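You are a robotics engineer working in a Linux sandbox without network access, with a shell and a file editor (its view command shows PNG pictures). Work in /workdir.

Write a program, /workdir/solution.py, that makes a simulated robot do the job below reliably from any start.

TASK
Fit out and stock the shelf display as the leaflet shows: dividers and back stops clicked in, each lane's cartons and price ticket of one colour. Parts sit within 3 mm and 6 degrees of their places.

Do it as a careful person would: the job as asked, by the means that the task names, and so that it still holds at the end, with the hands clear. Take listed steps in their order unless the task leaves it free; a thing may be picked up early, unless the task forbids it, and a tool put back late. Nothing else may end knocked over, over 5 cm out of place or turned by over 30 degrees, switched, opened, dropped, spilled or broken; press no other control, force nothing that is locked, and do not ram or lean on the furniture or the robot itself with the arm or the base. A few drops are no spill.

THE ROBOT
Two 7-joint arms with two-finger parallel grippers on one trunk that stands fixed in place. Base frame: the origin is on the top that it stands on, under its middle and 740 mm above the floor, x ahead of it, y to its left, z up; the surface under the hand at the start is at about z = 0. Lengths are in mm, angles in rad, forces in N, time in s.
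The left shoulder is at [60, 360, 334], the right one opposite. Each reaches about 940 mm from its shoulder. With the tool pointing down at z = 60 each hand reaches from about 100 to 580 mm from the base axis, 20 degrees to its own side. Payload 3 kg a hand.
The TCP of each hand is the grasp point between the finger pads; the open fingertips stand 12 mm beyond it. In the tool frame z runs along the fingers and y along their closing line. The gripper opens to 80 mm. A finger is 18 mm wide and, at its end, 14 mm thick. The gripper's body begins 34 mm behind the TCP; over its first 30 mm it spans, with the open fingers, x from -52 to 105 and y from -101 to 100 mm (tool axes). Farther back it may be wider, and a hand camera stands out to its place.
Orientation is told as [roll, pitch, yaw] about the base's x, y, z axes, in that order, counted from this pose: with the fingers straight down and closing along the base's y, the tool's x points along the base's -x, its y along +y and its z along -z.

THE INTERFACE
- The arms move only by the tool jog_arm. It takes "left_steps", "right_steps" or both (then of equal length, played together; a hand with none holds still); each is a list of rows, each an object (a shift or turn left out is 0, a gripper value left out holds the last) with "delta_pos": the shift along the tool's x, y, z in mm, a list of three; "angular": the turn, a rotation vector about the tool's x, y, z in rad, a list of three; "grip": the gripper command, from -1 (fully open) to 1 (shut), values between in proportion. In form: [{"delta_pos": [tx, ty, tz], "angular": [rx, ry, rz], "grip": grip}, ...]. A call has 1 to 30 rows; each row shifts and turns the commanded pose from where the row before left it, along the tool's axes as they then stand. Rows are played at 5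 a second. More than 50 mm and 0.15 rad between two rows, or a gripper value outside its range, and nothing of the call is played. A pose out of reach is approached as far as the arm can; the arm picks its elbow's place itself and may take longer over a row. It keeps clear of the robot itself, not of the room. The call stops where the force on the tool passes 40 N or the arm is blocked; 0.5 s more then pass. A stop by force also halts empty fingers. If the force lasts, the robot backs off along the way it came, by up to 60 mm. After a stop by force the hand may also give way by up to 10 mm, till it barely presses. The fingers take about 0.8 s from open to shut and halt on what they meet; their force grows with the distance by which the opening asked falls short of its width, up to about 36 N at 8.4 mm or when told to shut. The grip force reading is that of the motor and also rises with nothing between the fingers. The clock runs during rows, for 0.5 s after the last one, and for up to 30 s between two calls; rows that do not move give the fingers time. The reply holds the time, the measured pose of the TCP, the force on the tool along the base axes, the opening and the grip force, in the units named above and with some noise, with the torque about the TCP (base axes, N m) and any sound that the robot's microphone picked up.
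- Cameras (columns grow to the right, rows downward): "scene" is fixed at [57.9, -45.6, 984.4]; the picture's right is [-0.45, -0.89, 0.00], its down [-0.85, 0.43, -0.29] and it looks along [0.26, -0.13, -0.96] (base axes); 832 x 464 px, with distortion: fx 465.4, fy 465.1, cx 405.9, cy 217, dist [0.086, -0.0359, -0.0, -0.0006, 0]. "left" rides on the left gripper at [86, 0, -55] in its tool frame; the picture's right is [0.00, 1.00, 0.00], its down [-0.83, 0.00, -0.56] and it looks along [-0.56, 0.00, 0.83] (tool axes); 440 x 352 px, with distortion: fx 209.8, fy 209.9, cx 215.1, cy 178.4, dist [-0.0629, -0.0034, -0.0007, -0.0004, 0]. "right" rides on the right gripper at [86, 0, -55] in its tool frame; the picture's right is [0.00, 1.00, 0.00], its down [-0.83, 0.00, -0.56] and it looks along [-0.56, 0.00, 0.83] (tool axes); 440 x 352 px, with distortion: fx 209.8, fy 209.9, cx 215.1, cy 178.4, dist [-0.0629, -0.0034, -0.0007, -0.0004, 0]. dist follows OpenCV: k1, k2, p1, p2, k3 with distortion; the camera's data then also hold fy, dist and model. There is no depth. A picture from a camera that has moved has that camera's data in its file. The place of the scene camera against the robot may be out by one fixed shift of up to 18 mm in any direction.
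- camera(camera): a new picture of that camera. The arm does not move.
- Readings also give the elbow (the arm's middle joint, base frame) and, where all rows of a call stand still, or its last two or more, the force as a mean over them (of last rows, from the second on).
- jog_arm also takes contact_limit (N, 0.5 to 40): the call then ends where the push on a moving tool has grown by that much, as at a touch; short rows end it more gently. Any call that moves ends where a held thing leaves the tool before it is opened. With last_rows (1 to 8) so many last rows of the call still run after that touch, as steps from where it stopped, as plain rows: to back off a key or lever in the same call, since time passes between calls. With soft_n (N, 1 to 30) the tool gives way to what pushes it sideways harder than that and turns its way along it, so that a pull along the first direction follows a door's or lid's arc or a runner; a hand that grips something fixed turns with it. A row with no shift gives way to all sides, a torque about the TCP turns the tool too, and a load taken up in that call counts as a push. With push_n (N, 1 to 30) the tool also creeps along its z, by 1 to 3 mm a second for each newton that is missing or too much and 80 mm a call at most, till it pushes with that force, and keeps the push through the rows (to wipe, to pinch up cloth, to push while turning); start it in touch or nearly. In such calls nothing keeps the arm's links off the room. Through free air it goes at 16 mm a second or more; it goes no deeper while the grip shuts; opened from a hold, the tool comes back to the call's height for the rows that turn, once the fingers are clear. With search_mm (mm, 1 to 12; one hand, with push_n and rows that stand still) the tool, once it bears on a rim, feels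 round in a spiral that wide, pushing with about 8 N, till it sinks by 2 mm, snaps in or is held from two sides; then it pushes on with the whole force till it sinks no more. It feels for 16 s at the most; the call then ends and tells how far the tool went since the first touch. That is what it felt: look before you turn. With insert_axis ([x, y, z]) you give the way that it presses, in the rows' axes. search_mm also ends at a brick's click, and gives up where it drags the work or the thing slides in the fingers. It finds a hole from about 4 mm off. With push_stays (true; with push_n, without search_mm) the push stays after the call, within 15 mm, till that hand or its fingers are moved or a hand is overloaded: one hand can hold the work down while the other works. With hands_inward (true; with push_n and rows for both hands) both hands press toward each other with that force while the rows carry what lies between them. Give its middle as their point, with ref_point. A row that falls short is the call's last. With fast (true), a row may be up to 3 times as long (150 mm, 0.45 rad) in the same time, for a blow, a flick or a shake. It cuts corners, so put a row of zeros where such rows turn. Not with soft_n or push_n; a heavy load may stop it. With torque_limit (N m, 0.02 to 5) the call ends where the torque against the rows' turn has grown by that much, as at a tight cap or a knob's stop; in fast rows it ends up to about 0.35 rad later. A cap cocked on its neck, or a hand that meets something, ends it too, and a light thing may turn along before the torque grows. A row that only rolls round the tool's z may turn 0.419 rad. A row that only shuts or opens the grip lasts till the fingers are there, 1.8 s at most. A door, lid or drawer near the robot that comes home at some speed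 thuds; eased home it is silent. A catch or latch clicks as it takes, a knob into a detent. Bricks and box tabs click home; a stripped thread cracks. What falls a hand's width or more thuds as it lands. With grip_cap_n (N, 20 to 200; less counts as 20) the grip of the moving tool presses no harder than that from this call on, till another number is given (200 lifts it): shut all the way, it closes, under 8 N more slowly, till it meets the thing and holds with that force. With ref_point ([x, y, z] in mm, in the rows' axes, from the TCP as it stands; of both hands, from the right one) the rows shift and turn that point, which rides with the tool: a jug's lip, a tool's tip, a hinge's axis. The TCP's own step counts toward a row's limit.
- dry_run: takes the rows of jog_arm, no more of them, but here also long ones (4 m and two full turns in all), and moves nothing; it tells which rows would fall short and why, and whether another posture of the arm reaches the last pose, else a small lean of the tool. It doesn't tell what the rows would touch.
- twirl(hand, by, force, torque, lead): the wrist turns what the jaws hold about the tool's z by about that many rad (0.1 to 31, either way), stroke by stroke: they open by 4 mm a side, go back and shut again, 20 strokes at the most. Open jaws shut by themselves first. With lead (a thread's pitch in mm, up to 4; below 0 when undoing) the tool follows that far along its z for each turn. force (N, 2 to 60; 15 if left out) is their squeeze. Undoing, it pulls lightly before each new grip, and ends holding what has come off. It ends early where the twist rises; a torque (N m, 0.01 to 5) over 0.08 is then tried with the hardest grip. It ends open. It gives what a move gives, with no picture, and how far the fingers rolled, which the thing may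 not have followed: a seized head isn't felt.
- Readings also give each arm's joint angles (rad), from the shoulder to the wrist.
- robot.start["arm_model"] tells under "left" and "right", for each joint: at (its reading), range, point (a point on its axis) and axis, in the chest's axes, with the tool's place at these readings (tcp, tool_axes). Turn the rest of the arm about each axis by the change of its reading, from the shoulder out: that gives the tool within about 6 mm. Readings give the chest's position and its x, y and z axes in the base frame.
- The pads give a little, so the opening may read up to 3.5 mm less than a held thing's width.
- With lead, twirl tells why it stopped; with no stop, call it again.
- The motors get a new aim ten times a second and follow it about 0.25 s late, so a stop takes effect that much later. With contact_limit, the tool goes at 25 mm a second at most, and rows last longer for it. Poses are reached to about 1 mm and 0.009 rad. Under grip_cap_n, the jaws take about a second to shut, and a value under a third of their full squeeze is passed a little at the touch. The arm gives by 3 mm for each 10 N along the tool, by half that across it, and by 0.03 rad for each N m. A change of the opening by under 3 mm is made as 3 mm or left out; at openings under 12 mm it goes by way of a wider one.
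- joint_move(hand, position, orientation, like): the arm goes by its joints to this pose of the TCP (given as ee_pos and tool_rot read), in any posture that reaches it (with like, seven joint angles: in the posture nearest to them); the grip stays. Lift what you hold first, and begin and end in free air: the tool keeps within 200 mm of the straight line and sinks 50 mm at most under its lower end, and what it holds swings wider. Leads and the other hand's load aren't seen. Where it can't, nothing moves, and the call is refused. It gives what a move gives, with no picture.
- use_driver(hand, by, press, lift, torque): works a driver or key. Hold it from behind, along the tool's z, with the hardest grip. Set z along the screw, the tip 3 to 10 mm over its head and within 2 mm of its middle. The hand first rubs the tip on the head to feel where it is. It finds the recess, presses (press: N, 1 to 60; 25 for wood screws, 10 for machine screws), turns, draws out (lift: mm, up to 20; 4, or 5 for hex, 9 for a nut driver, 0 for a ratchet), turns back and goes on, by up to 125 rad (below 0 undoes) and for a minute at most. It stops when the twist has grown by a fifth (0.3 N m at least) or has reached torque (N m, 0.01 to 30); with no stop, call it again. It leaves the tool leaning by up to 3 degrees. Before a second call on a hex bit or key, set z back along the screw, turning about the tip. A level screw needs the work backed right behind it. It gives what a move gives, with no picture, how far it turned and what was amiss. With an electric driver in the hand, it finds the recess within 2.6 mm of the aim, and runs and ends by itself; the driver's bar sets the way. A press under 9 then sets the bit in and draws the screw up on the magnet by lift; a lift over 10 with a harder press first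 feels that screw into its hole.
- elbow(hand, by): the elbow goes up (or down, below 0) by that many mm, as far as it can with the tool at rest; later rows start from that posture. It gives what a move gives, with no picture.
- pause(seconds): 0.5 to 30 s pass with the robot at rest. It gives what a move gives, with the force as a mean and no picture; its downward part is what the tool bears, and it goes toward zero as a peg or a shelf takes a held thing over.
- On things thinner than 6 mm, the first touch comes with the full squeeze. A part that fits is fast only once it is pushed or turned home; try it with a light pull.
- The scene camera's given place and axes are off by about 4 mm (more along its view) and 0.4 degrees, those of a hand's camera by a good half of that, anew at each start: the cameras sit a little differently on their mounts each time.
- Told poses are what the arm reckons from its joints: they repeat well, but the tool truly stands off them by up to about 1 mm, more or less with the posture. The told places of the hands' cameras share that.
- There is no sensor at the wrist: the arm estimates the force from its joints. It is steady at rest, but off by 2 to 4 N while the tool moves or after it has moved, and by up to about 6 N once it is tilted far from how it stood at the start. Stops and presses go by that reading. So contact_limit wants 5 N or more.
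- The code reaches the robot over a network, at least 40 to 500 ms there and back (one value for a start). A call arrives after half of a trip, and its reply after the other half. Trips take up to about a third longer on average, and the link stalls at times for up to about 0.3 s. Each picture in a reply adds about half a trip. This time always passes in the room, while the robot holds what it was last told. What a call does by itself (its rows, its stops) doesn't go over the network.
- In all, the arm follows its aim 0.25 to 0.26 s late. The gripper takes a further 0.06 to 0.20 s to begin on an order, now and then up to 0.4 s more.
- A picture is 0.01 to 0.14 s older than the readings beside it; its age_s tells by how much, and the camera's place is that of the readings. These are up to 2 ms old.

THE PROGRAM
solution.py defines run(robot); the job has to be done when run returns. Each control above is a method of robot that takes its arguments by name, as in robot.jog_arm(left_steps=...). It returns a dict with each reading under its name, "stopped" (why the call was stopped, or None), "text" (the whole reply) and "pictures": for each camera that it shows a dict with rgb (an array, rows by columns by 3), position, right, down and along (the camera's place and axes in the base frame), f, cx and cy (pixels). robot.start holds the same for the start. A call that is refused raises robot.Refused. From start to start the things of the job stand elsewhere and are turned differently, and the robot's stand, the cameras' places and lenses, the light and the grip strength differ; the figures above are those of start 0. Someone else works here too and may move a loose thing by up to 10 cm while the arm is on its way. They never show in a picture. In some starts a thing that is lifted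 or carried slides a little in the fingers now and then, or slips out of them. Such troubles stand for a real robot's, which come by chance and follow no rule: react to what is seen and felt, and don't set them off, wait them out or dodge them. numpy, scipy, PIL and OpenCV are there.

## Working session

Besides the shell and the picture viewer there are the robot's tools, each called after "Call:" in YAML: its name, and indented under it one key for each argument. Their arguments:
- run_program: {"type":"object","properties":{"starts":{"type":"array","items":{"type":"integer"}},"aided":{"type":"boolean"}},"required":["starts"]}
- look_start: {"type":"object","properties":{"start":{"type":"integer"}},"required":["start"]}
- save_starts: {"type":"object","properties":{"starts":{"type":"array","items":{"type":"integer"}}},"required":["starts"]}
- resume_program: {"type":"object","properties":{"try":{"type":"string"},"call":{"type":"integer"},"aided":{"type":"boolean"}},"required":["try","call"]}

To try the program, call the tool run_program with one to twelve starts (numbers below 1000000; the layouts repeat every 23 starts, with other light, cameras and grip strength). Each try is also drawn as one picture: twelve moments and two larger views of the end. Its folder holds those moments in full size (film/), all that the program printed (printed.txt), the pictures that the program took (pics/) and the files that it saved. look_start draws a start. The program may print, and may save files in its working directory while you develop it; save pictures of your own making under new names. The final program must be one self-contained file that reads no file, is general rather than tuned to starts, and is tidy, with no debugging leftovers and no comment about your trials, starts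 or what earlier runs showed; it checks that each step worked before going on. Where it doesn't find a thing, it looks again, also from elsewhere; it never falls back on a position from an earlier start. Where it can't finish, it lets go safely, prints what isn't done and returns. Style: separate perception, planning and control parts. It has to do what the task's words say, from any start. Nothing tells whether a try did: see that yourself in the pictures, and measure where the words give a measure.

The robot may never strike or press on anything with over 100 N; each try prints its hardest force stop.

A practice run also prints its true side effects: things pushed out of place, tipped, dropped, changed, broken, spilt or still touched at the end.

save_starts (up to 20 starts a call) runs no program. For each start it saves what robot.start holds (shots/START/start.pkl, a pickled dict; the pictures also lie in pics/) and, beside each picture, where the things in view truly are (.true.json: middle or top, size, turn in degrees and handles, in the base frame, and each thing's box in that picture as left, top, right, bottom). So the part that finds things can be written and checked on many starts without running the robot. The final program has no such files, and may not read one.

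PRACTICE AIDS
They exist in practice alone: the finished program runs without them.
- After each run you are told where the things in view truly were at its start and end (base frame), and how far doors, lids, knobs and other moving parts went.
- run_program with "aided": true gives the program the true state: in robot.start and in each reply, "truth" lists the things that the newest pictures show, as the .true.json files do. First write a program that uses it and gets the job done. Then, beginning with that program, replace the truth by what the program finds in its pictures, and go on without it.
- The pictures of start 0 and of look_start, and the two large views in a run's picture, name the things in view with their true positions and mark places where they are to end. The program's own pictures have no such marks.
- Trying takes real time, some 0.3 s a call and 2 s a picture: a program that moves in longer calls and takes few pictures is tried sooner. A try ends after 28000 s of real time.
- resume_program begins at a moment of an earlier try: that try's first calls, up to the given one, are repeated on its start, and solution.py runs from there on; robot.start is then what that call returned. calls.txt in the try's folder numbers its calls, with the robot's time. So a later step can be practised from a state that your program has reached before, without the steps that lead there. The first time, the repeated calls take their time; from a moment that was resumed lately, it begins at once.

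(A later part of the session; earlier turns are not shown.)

View /tmp/v.png

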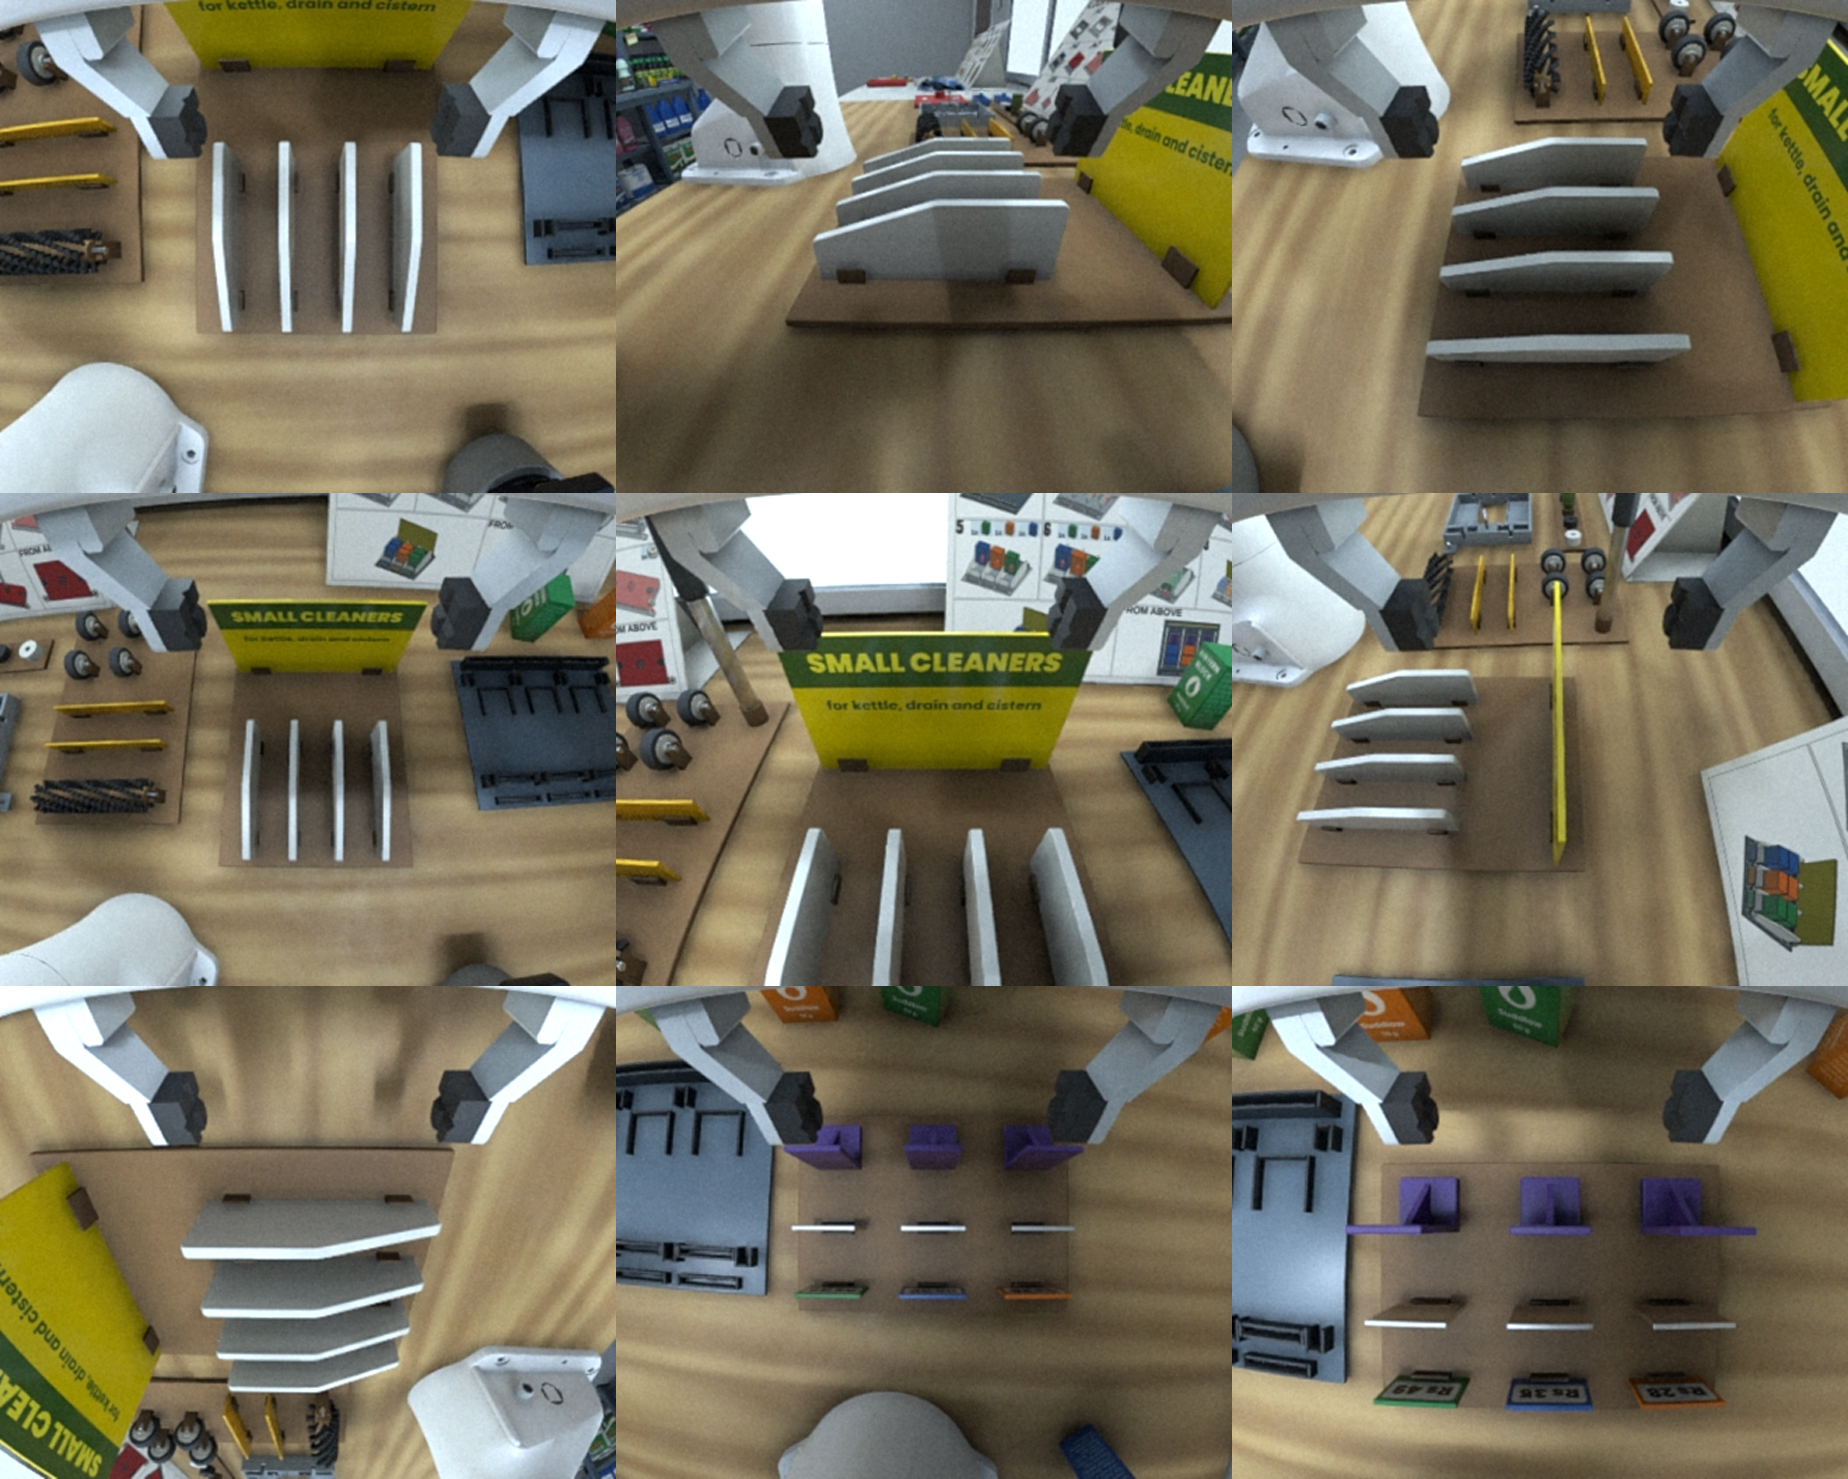

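```bash
cd /workdir; python3 - <<'E'
import sys;sys.path.insert(0,'/workdir/dev')
from cam import *
S=pickle.load(open('runs/009_start6/shots.pkl','rb'))
def fr(x,y,yaw):
    a=np.radians(yaw); return np.array([x,y,0.]),np.array([np.cos(a),np.sin(a),0]),np.array([-np.sin(a),np.cos(a),0])
Z=np.array([0,0,1.])
o,ex,ey=fr(238,229,-92)
a=ortho(Cam(S[5]),o+ex*141.5,ey,Z,(-90,90),(-5,65),5,gain=1.6)
o,ex,ey=fr(270,-389,-87)
b=ortho(Cam(S[13]),o+Z*8,ex,ey,(-115,115),(-70,110),3.913,gain=1.8)
S=pickle.load(open('runs/008_start16/shots.pkl','rb'))
o,ex,ey=fr(239,-312,-97)
c=ortho(Cam(S[6]),o-ex*18,ey,Z,(30,110),(0,70),5,gain=2.2)
d=ortho(Cam(S[4]),o-ex*18,ey,Z,(30,110),(0,70),5,gain=2.2)
S=pickle.load(open('runs/006_start22/shots.pkl','rb'))
o,ex,ey=fr(217,-211,-90)
e=ortho(Cam(S[5]),o-ex*18,ey,Z,(30,110),(0,70),5,gain=1.6)
f=ortho(Cam(S[7]),o+ey*92,ex,Z,(-40,40),(0,70),5,gain=1.6)
L=np.vstack([a,b[:700,:900]]); R=np.vstack([np.hstack([c,d]),np.hstack([e,f]),np.zeros((350,800,3),np.uint8)])
cv2.imwrite('/tmp/v.png',np.hstack([L,R])[:,:,::-1])
E
```

```text
(no output)
```

View /tmp/v.png

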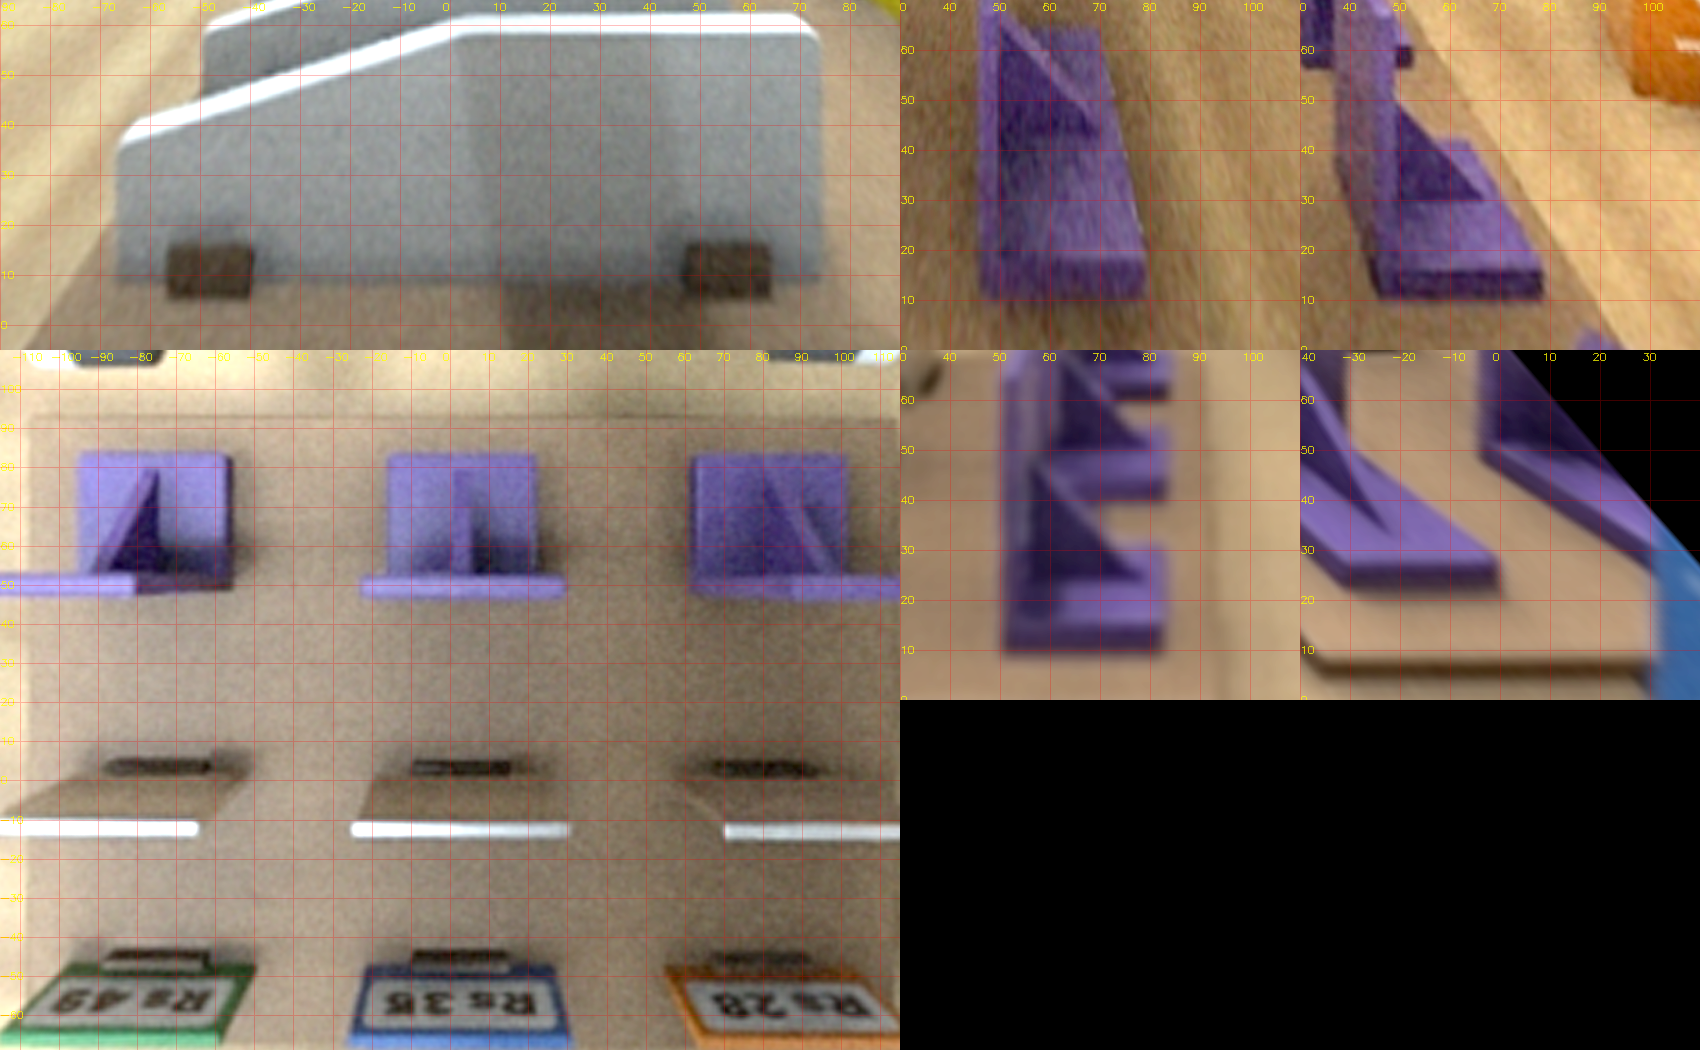

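```bash
cd /workdir; cat > src/c_edges.py <<'E'


# =============================================================================
# PERCEPTION: pictures, and fitting edge models to them
# =============================================================================

# Cues say how the inside of an edge differs from its outside, as weights on log R, G, B.
CUE = {"dark": (-0.33, -0.34, -0.33), "bright": (0.0, 0.3, 0.7), "grey": (-1.0, 0.0, 1.0), "any": (0, 0, 0),
       "purple": (0.5, -1.5, 1.0), "blue": (-1.0, 0.0, 1.0), "green": (-1.0, 1.4, -0.4),
       "orange": (1.5, -1.0, -0.5), "yellow": (0.2, 0.8, -1.0)}
PROFILE_STEP = 0.5


class Edges:
    """Points on a model's edges, with the normals of the two faces that meet there.

    An edge is looked for where it is the model's outline; a crease also where its first face is in view."""

    FIELDS = ("point", "along", "first", "second", "cue", "crease")

    def __init__(self, point, along, first, second, cue, crease):
        self.point, self.along, self.first, self.second = point, along, first, second
        self.cue, self.crease = cue, crease

    @staticmethod
    def line(a, b, first, second, cue, crease=False, step=2.5, inset=1.0):
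        a, b = np.array(a, float), np.array(b, float)
        length = np.linalg.norm(b - a)
        count = max(1, int(round(length / step)))
        share = (inset + (np.arange(count) + 0.5) / count * (length - 2 * inset)) / length
        same = [np.tile(np.asarray(v, float), (count, 1)) for v in (unit(b - a), unit(first), unit(second), CUE[cue])]
        return Edges(a + share[:, None] * (b - a), *same, np.full(count, crease))

    @staticmethod
    def prism(profile, half_width, cue, step=2.5, top_cue=None):
        """A counter-clockwise (y, z) profile drawn out along x; faces that look up may have a cue of their own."""
        profile = np.array(profile, float)
        sides = np.roll(profile, -1, 0) - profile
        normals = unit(np.stack([0 * sides[:, 0], sides[:, 1], -sides[:, 0]], 1))
        lines = []
        for k, (corner, side, normal) in enumerate(zip(profile, sides, normals)):
            found = [([x, *corner], [x, *(corner + side)], normal, x * X) for x in (-half_width, half_width)]
            if normals[k - 1] @ normal < 0.9 and np.cross(normals[k - 1], normal)[0] > 0:
                faces = sorted((normal, normals[k - 1]), key=lambda n: -n[2])
                found.append(([-half_width, *corner], [half_width, *corner], *faces))
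            for a, b, first, second in found:
                top = top_cue is not None and first[2] > 0.7
                lines.append(Edges.line(a, b, first, second, top_cue if top else cue, top, step))
        return Edges.joined(lines)

    @staticmethod
    def block(size, cue, step=2.5, top_cue=None):
        """A box that stands on the origin."""
        x, y, z = size
        return Edges.prism([(-y / 2, 0), (y / 2, 0), (y / 2, z), (-y / 2, z)], x / 2, cue, step, top_cue)

    @staticmethod
    def joined(sets):
        return Edges(*(np.concatenate([getattr(s, key) for s in sets]) for key in Edges.FIELDS))

    def __len__(self):
        return len(self.point)

    def __add__(self, other):
        return Edges.joined([self, other])

    def __getitem__(self, which):
        return Edges(*(getattr(self, key)[which] for key in Edges.FIELDS))

    def at(self, where):
        turn = where[:3, :3].T
        return Edges(apply(where, self.point), self.along @ turn, self.first @ turn, self.second @ turn,
                     self.cue, self.crease)


class View:
    """A picture with its camera; `hidden` holds what is known to stand in its way."""

    def __init__(self, picture, hand=None, tool=None, opening=FULL_OPENING):
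        self.rgb = np.ascontiguousarray(picture["rgb"])
        self.smooth = cv2.GaussianBlur(self.rgb.astype(np.float32), (0, 0), 0.6)
        left, _, right = np.linalg.svd(np.array([picture["right"], picture["down"], picture["along"]], float).T)
        self.told = self.camera = pose(picture["position"], left @ right)
        self.focal = np.array([picture["f"], picture.get("fy", picture["f"])], float)
        self.centre = np.array([picture["cx"], picture["cy"]], float)
        self.lens = np.array(picture.get("dist", np.zeros(5)), float)
        self.hand, self.tool, self.opening = hand, tool, opening
        self.hidden = Boxes()

    @property
    def eye(self):
        return self.camera[:3, 3]

    def pixels(self, points, camera=None):
        """Where points appear; those behind the camera or far outside its field land outside the picture."""
        camera = self.camera if camera is None else camera
        local = (np.asarray(points, float) - camera[:3, 3]) @ camera[:3, :3]
        flat = local[..., :2] / np.maximum(local[..., 2:], 1.0)
        x, y = flat[..., 0], flat[..., 1]
        r2 = np.minimum(x * x + y * y, 2.2)
        k1, k2, p1, p2, k3 = self.lens
        tangential = np.stack([2 * p1 * x * y + p2 * (r2 + 2 * x * x), p1 * (r2 + 2 * y * y) + 2 * p2 * x * y], -1)
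        radial = 1 + k1 * r2 + k2 * r2 ** 2 + k3 * r2 ** 3
        return (flat * radial[..., None] + tangential * (r2 < 2.2)[..., None]) * self.focal + self.centre

    def rays(self, pixels):
        pixels = np.asarray(pixels, float)
        flat = cv2.undistortPointsIter(((pixels - self.centre) / self.focal).reshape(-1, 1, 2), np.eye(3), self.lens,
                                       None, None, (cv2.TERM_CRITERIA_COUNT, 20, 0)).reshape(pixels.shape)
        return unit(np.concatenate([flat, np.ones(flat.shape[:-1] + (1,))], -1) @ self.camera[:3, :3].T)

    def at_height(self, pixels, z):
        rays = self.rays(pixels)
        return self.eye + rays * (z - self.eye[2]) / np.minimum(rays[..., 2:], -1e-3)

    def frames(self, points, border=4):
        pixels = self.pixels(points)
        ahead = (np.asarray(points) - self.eye) @ self.camera[:3, 2] > 15
        return ahead & (pixels > border).all(-1) & (pixels < np.array(self.rgb.shape[1::-1]) - 1 - border).all(-1)

    def shows(self, points, others=None):
        seen = self.frames(points)
        seen[seen] = ~self.hidden.blocks(self.eye, points[seen], slack=-1.5)
        if others is not None:
            seen[seen] = ~others.blocks(self.eye, points[seen])
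        return seen

    def colours(self, pixels):
        grid = np.asarray(pixels, np.float32).reshape(-1, pixels.shape[-2], 2)
        found = cv2.remap(self.smooth, grid[..., 0], grid[..., 1], cv2.INTER_CUBIC, borderMode=cv2.BORDER_REPLICATE)
        return np.maximum(found, 0).reshape(pixels.shape[:-1] + (3,))


class Traces:
    """How strongly a picture shows an edge across each visible point of a model, at each offset in pixels."""

    def __init__(self, view, edges, others=None, reach=6.0):
        to_eye = unit(view.eye - edges.point)
        facing = np.stack([(edges.first * to_eye).sum(1), (edges.second * to_eye).sum(1)], 1)
        outline = (facing.max(1) > 0.03) & (facing.min(1) < 0)
        self.index = np.nonzero(outline | (edges.crease & (facing[:, 0] > 0.03)))[0]
        self.index = self.index[view.shows(edges.point[self.index], others)]
        edges, facing = edges[self.index], facing[self.index]
        self.view, self.point = view, edges.point
        self.offsets = np.arange(-reach, reach + 1e-6, PROFILE_STEP)
        self.pixel = view.pixels(edges.point)
        along = unit(view.pixels(edges.point + 0.3 * edges.along) - self.pixel)
        self.across = along[:, ::-1] * [1, -1]
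        if not len(edges):
            self.strength = self.slope = np.zeros((0, len(self.offsets)))
            return
        shown = np.where(facing[:, :1] > 0, edges.first, edges.second)
        other = np.where(facing[:, :1] > 0, edges.second, edges.first)
        inward = unit(shown * (shown * other).sum(1, keepdims=True) - other)
        side = ((view.pixels(edges.point + 0.3 * inward) - self.pixel) * self.across).sum(1)
        self.across *= np.where(side > 0, -1.0, 1.0)[:, None]

        wide = np.arange(-reach - 1.5, reach + 1.5 + 1e-6, PROFILE_STEP)
        line = self.pixel[:, None] + wide[None, :, None] * self.across[:, None]
        profile = sum(view.colours(line + k * along[:, None]) for k in (-1.2, 0, 1.2)) / 3
        self.slope = np.linalg.norm(profile[:, 4:-2] - profile[:, 2:-4], axis=-1)
        contrast = self.slope / (np.linalg.norm(profile[:, 3:-3], axis=-1) + 40)
        log = np.log(profile + 12)
        agrees = ((log[:, :-6] - log[:, 6:]) * edges.cue[:, None]).sum(-1)
        gate = np.where(edges.cue.any(1)[:, None], np.clip(agrees / 0.14, 0, 1), 0.7)
        self.strength = gate * contrast ** 2 / (contrast ** 2 + 0.05 ** 2)

    def __len__(self):
        return len(self.index)

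    def nearest(self, spread):
        """Offset and strength of the best edge near each point."""
        slope, rows = self.slope, np.arange(len(self))
        peak = np.zeros(slope.shape, bool)
        peak[:, 1:-1] = (slope[:, 1:-1] >= slope[:, :-2]) & (slope[:, 1:-1] > slope[:, 2:])
        merit = peak * self.strength * np.sqrt(slope) * np.exp(-0.5 * (self.offsets / spread) ** 2)
        k = np.clip(merit.argmax(1), 1, slope.shape[1] - 2)
        low, middle, high = slope[rows, k - 1], slope[rows, k], slope[rows, k + 1]
        nudge = np.clip(0.5 * (low - high) / np.minimum(low - 2 * middle + high, -1e-6), -0.5, 0.5)
        return self.offsets[k] + nudge * PROFILE_STEP, self.strength[rows, k] * peak[rows, k]

    def matched(self, tolerance=1.0):
        offset, strength = self.nearest(tolerance)
        return strength * np.exp(-0.5 * (offset / tolerance) ** 2)

    def sensitivity(self, pivot):
        """Pixels across the edge for each mm of shift and each rad of turn about the pivot: shape (points, 6)."""
        shift = np.stack([((self.view.pixels(self.point + 0.1 * axis) - self.pixel) * self.across).sum(1) / 0.1
                          for axis in np.eye(3)], 1)
        return np.hstack([shift, np.cross(self.point - pivot, shift)])


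def robust_weights(offset, strength, spread):
    return strength / (1 + (offset / (0.6 * spread)) ** 2) ** 2


def moved(where, change, pivot=None):
    """The pose after a shift and a turn (six numbers, base axes) about a pivot."""
    pivot = where[:3, 3] if pivot is None else pivot
    return pose(pivot + change[:3]) @ pose(turn=rot_of(change[3:])) @ pose(-pivot) @ where
E
cat > dev/load.py <<'E'
import glob,pickle,sys,time,json
_src=''.join(open(f).read() for f in sorted(glob.glob('/workdir/src/*.py')))
open('/tmp/_all.py','w').write(_src)
exec(compile(_src,'/tmp/_all.py','exec'))
np.set_printoptions(precision=2,suppress=True,linewidth=170)
def shots(run): return pickle.load(open(glob.glob(f'/workdir/runs/{run:03d}_*/shots.pkl')[0],'rb'))
def start(s): return pickle.load(open(f'/workdir/shots/{s}/start.pkl','rb'))
def toolof(rd,h): return pose(rd[h+'_ee_pos'],Rotation.from_euler('xyz',rd[h+'_tool_rot']).as_matrix()@TOOL_DOWN)
def save(ims,cols,name='/tmp/v.png'):
    ims=list(ims)
    H=max(i.shape[0] for i in ims);W=max(i.shape[1] for i in ims)
    ims=[np.pad(i,((0,H-i.shape[0]),(0,W-i.shape[1]),(0,0))) for i in ims]
    while len(ims)%cols: ims.append(np.zeros_like(ims[0]))
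    cv2.imwrite(name,np.vstack([np.hstack(ims[i:i+cols]) for i in range(0,len(ims),cols)])[:,:,::-1])
def draw(v,trs,sc=3,crop=None,gain=1.4):
    im=cv2.resize((np.clip(v.rgb/255*gain,0,1)**.8*255).astype(np.uint8),None,fx=sc,fy=sc,interpolation=cv2.INTER_CUBIC)
    for t in trs:
        for p,m in zip(t.pixel,t.matched()):
            cv2.circle(im,tuple(np.round(((p+.5)*sc-.5)*16).astype(int)),16,(0,255,0) if m>.4 else (255,0,0),-1,cv2.LINE_AA,4)
    if crop: im=im[int(crop[2]*sc):int(crop[3]*sc),int(crop[0]*sc):int(crop[1]*sc)]
    return np.ascontiguousarray(im[::-1,::-1]) if v.hand else im
E
python3 - <<'E'
exec(open('/workdir/dev/load.py').read())
ims=[]
for run,i in ((6,1),(9,16),(9,18),(8,10)):
    s=shots(run)[i]; v=View(s); T=toolof(s['read'],s['cam']); print((inverse(T)@v.camera)[:3].round(4).tolist(),v.focal,v.centre,v.lens)
    ims.append(draw(v,[],5,(20,200,215,345),1.5) if i!=18 else draw(v,[],5,(110,290,215,345),1.5))
save(ims,2)
E
```

```text
[[-0.0005, -0.8273, -0.5618, 85.4739], [1.0, -0.0006, 0.0, -0.5116], [-0.0004, -0.5618, 0.8273, -52.5297]] [209.8 209.9] [215.1 178.4] [-0.06 -0.   -0.   -0.    0.  ]
[[-0.0009, -0.8274, -0.5616, 84.8524], [1.0, -0.0012, 0.0001, -0.1411], [-0.0007, -0.5616, 0.8274, -54.4591]] [209.8 209.9] [215.1 178.4] [-0.06 -0.   -0.   -0.    0.  ]
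[[-0.001, -0.8274, -0.5616, 84.8622], [1.0, -0.0013, 0.0, -0.1411], [-0.0007, -0.5616, 0.8274, -54.5586]] [209.8 209.9] [215.1 178.4] [-0.06 -0.   -0.   -0.    0.  ]
[[-0.0002, -0.8259, -0.5638, 85.1413], [1.0, -0.0008, 0.0007, -0.4347], [-0.001, -0.5638, 0.8259, -52.9557]] [209.8 209.9] [215.1 178.4] [-0.06 -0.   -0.   -0.    0.  ]
```

View /tmp/v.png

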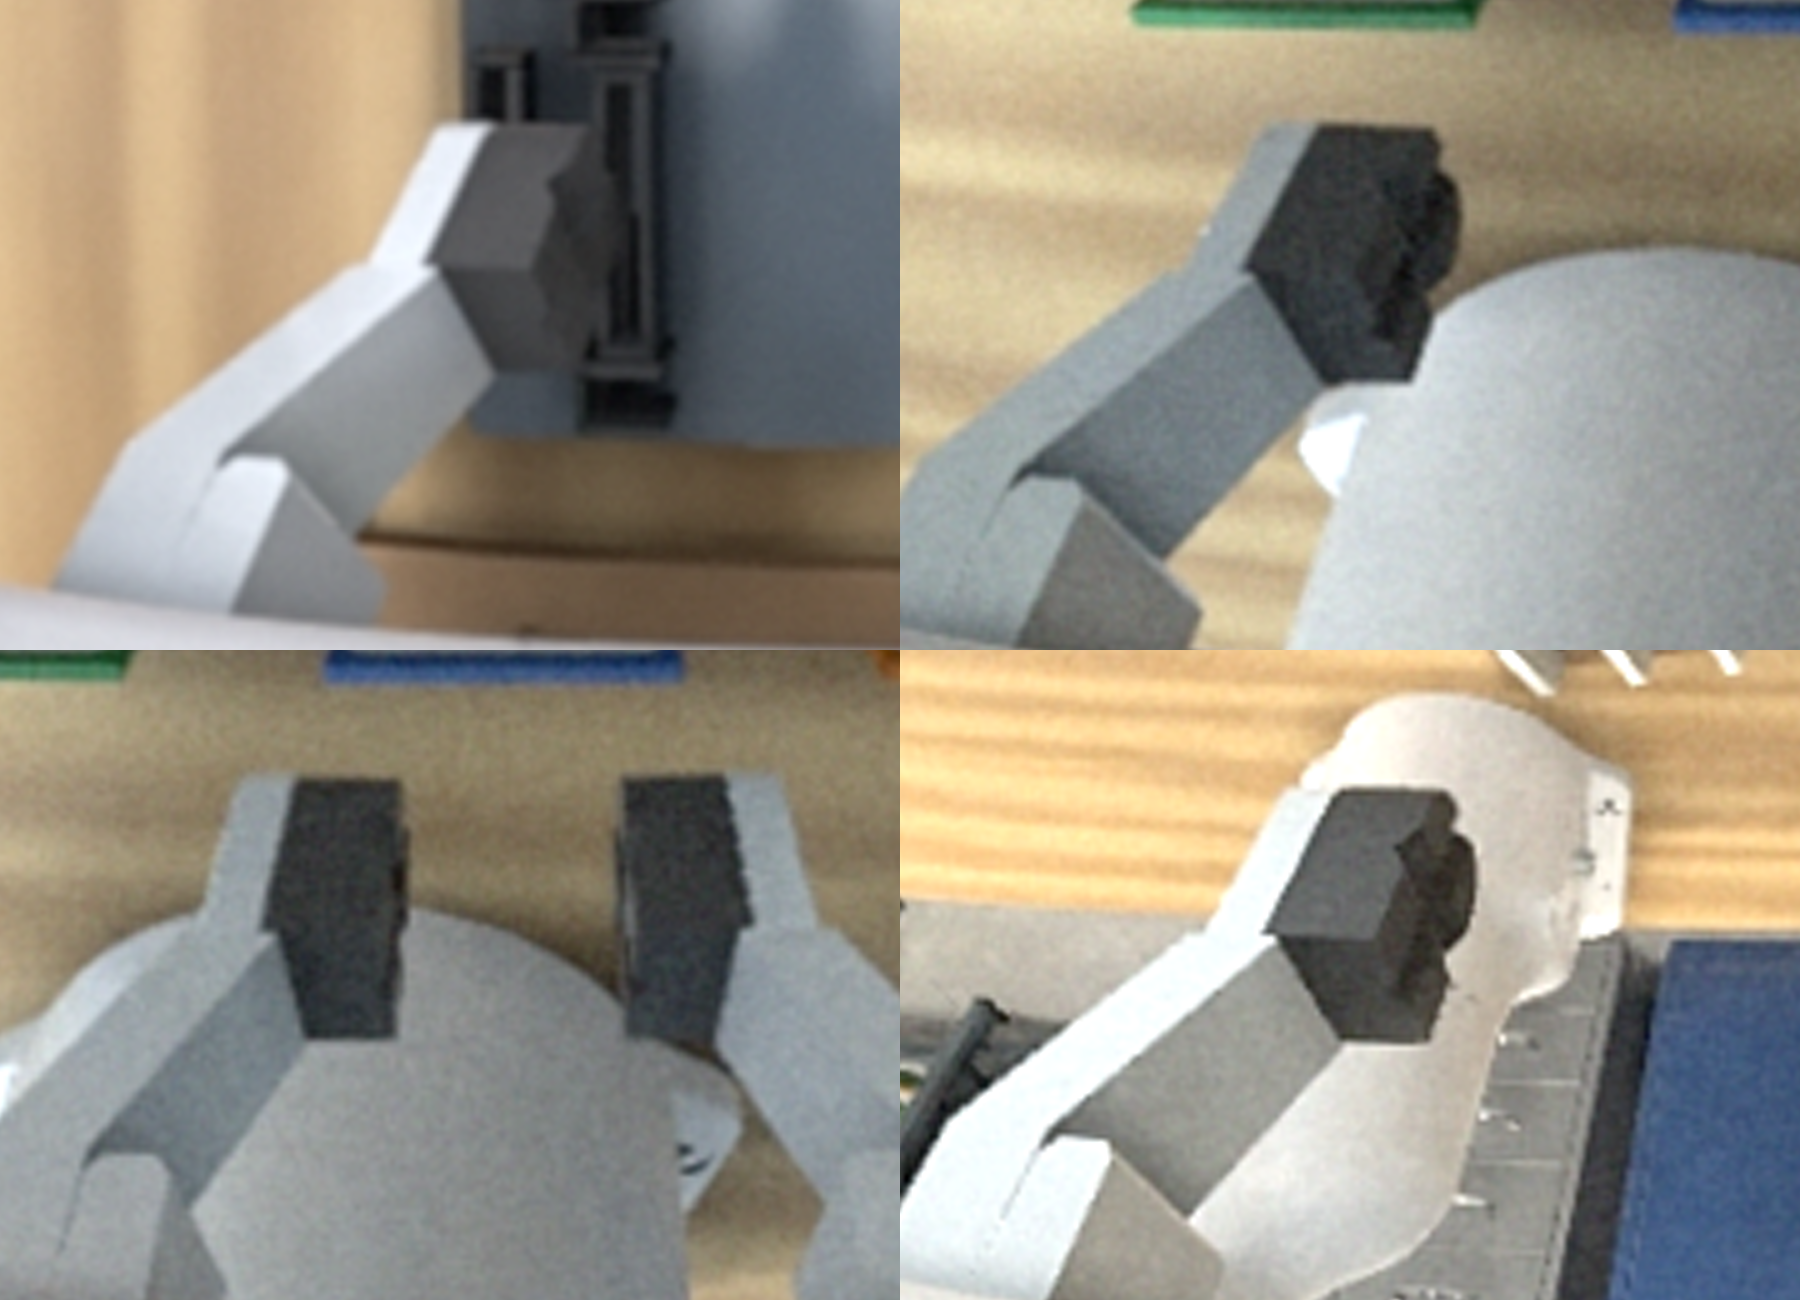

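```bash
cd /workdir; cat > dev/geo.py <<'E'
exec(open('/workdir/dev/load.py').read())
G=dict(t=5,pitch=66,dy=-0.5,dL=70.4,dw=3.9,dlen=14,dh=10,w=2.2,wo=2.4,by=51.5,bw=18.4,bf=17.5,bh=6,fy=-64,fw=22.4,ft=1.9,fh=10,ty=-88,tw=24.4,tt=1.9,th=7,hy=86,hw=100.5,ht=2.4,hh=22,c=2,W=113,D=98)
def model(g):
    g=type('g',(),g); L=[]; B=[]; tags=[]
    def wall(a,b,n,h,tag,outer=True,inner=True,ext=(0,0)):
        a=np.array([*a,g.t]);b=np.array([*b,g.t]);n=np.array([*n,0.]);d=unit(b-a); k=round(np.linalg.norm(b-a)/2.5)
        def add(*args,**kw):
            e=Edges.line(*args,step=np.linalg.norm(np.array(args[1])-args[0])/N(tag,len(L),k),**kw); L.append(e); tags.extend([tag]*len(e))
        if inner: add(a,b,-n,-Z,'dark')
        if outer: add(a+n*g.w,b+n*g.w,n,-Z,'dark'); add(a+n*g.wo+Z*h,b+n*g.wo+Z*h,Z*.8-n*.6,n,'dark')
        lo=np.minimum(a-d*ext[0]*g.w,b+d*ext[1]*g.w+n*g.w);hi=np.maximum(a-d*ext[0]*g.w,b+d*ext[1]*g.w+n*g.w)
        p=np.array([a-d*ext[0]*g.w,b+d*ext[1]*g.w+n*g.w]); B.append((p[:,0].min(),p[:,0].max(),p[:,1].min(),p[:,1].max(),g.t,g.t+h-.7))
    for x in np.array([-1.5,-.5,.5,1.5])*g.pitch:
        for s in (-1,1):
            y0,y1=g.dy+s*g.dL,g.dy+s*(g.dL-g.dlen)
            for u in (-1,1): wall((x+u*g.dw,y0),(x+u*g.dw,y1),(u,0),g.dh,'div',outer=s>0 or u*x>90,ext=(1,0))
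            wall((x-g.dw,y0),(x+g.dw,y0),(0,s),g.dh,'div')
            for u in (-1,1):
                e=Edges.line((x+u*g.dw,y1,g.t),(x+u*(g.dw+g.w),y1,g.t),(0,-s,0),-Z,'dark'); L.append(e); tags.append('div')
    def slot(x,y,w,t,h,tag,ends=True):
        for s in (-1,1):
            wall((x-w,y+s*t),(x+w,y+s*t),(0,s),h,tag)
            wall((x+s*w,y-t),(x+s*w,y+t),(s,0),h,tag,outer=ends,ext=(1,1))
    for x in np.array([-1,0,1])*g.pitch:
        for u in (-1,1):
            wall((x+u*g.bw,g.by),(x+u*g.bw,g.bf),(u,0),g.bh,'stop',ext=(1,0))
            L.append(Edges.line((x+u*g.bw,g.bf,g.t),(x+u*(g.bw+g.w),g.bf,g.t),-Y,-Z,'dark')); tags.append('stop')
        wall((x-g.bw,g.by),(x+g.bw,g.by),(0,1),g.bh,'stop')
        slot(x,g.fy,g.fw,g.ft,g.fh,'fence',False); slot(x,g.ty,g.tw,g.tt,g.th,'ticket')
    slot(0,g.hy,g.hw,g.ht,g.hh,'header')
    for s in (-1,1):
        for e in (Edges.line((-g.W,s*g.D,g.t),(g.W,s*g.D,g.t),Z,s*Y,'grey',step=g.W/30),Edges.line((s*g.W,-g.D,g.t),(s*g.W,g.D,g.t),Z,s*X,'grey',step=g.D/30)): L.append(e); tags.extend(['plate']*len(e))
    return Edges.joined(L),Boxes.spanning(*B),np.array(tags)
_N={}
def N(tag,i,k): return _N.setdefault(i,max(k,1))
def gripper(op):
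    o=op/2; return Boxes.spanning(*[(-10,10,s*o,s*(o+16),-6,12) for s in(-1,1)],*[(-11,11,s*(o+7),s*(o+27),-34,-5) for s in(-1,1)],(-25,25,-104,104,-110,-34))
if __name__=='__main__':
    sets=[(6,range(22),flat_pose(305,-40,-np.pi/2)),(8,range(4),flat_pose(209,-35,np.radians(163))),(9,range(4),flat_pose(305,-140,-np.pi/2)),(5,(2,3),flat_pose(256,-172,np.radians(-176)))]
    V=[];mount=[np.eye(4) for _ in sets];base=[s[2] for s in sets]
    for k,(r,idx,T) in enumerate(sets):
        S=shots(r)
        for i in idx:
            if r==6 and i in(16,17): continue
            v=View(S[i],S[i]['cam']); v.tool=toolof(S[i]['read'],S[i]['cam']); v.hidden=gripper(80).at(v.tool); v.k=k; v.own=np.eye(4); v.acc=np.zeros(6); V.append(v)
    keys=list(G)
    for it,spread in enumerate((5,4,3,2.5,2,2,1.5,1.5,1.2,1,1,1,1,1,1,1)):
        E,B,tags=model(G); dE=[(model({**G,k:G[k]+.01})[0].point-E.point)/.01 for k in keys]
        nG=len(keys); n=nG+9*len(sets)+6*len(V); H=np.zeros((n,n)); b=np.zeros(n); res=[]
        for j,v in enumerate(V):
            v.camera=v.told@mount[v.k]@v.own; T=base[v.k]; tr=Traces(v,E.at(T),B.at(T),8); v.tr=tr
            off,st=tr.nearest(spread); w=robust_weights(off,st,spread)/.3**2/20; J=np.zeros((len(tr),n)); s=tr.sensitivity(T[:3,3])
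            if it>2:
                for a in range(nG): J[:,a]=(s[:,:3]*(dE[a][tr.index]@T[:3,:3].T)).sum(1)
            o=nG+9*v.k; J[:,o:o+3]=s[:,[0,1,5]]; c=-tr.sensitivity(v.eye); R=v.camera[:3,:3]; c=np.hstack([c[:,:3]@R,c[:,3:]@R]); J[:,o+3:o+9]=c
            o=nG+9*len(sets)+6*j; J[:,o:o+6]=c; H+=J.T@(J*w[:,None]); b+=J.T@(w*off); res.append(np.stack([off,st],1)); 
            P=1/np.array([.4]*3+[.0015]*3)**2; H[o:o+6,o:o+6]+=np.diag(P); b[o:o+6]-=P*v.acc
        H[np.arange(nG),np.arange(nG)]+=1; 
        for k in ('W','D'): H[keys.index(k),keys.index(k)]+=1e6
        d=np.linalg.solve(H+1e-6*np.eye(n),b)
        for a,k in enumerate(keys): G[k]+=d[a]
        for k in range(len(sets)):
            o=nG+9*k; base[k]=moved(base[k],np.array([d[o],d[o+1],0,0,0,d[o+2]])); mount[k]=mount[k]@pose(d[o+3:o+6],rot_of(d[o+6:o+9]))
        for j,v in enumerate(V):
            o=nG+9*len(sets)+6*j; v.acc+=d[o:o+6]; v.own=pose(v.acc[:3],rot_of(v.acc[3:]))
        r=np.vstack(res); good=(r[:,1]>.4)&(np.abs(r[:,0])<1.5); print(it,good.mean().round(2),r[good,0].std().round(3))
    print({k:round(float(x),2) for k,x in G.items()})
    for k in range(len(sets)): print(sets[k][0],base[k][:3,3],np.degrees(yaw_of(base[k])).round(2),'mount',mount[k][:3,3],np.degrees(rotvec_of(mount[k][:3,:3])))
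    print('own',np.std([v.acc for v in V],0)*[1,1,1,1000,1000,1000])
    pickle.dump((G,mount,base,[(v.k,v.camera) for v in V]),open('/workdir/dev/geo.pkl','wb'))
    save([draw(V[i],[V[i].tr],3,(70,370,60,290),2) for i in (4,5,10,17)],2)
E
python3 dev/geo.py
```

```text
0 0.45 0.827
1 0.68 0.723
2 0.62 0.661
3 0.66 0.635
4 0.69 0.532
5 0.71 0.495
6 0.72 0.448
7 0.71 0.438
8 0.7 0.43
9 0.69 0.421
10 0.69 0.42
11 0.68 0.422
12 0.68 0.425
13 0.68 0.426
14 0.68 0.426
15 0.68 0.426
{'t': 7.6, 'pitch': 66.2, 'dy': -0.14, 'dL': 70.73, 'dw': 4.07, 'dlen': 12.66, 'dh': 9.78, 'w': 2.77, 'wo': 1.06, 'by': 51.61, 'bw': 18.63, 'bf': 16.81, 'bh': 6.18, 'fy': -64.26, 'fw': 22.67, 'ft': 2.01, 'fh': 9.74, 'ty': -88.34, 'tw': 24.61, 'tt': 2.03, 'th': 6.98, 'hy': 86.22, 'hw': 102.3, 'ht': 2.55, 'hh': 20.49, 'c': 2.0, 'W': 113.0, 'D': 98.0}
6 [305.03 -39.95   0.  ] -90.11 mount [-1.23 -1.1  -4.95] [ 0.08 -0.13  0.23]
8 [207.55 -35.43   0.  ] -142.05 mount [-76.76 -11.65  -4.03] [  0.02  16.56 -53.  ]
9 [ 308.   -140.22    0.  ] 1.49 mount [-111.38   12.33   -0.51] [  0.6   25.43 -86.62]
5 [ 241.35 -188.11    0.  ] -174.42 mount [-14.9  -13.64  -3.91] [-0.12  0.09 -1.67]
own [0.1  0.15 0.16 0.33 0.39 0.35]
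```

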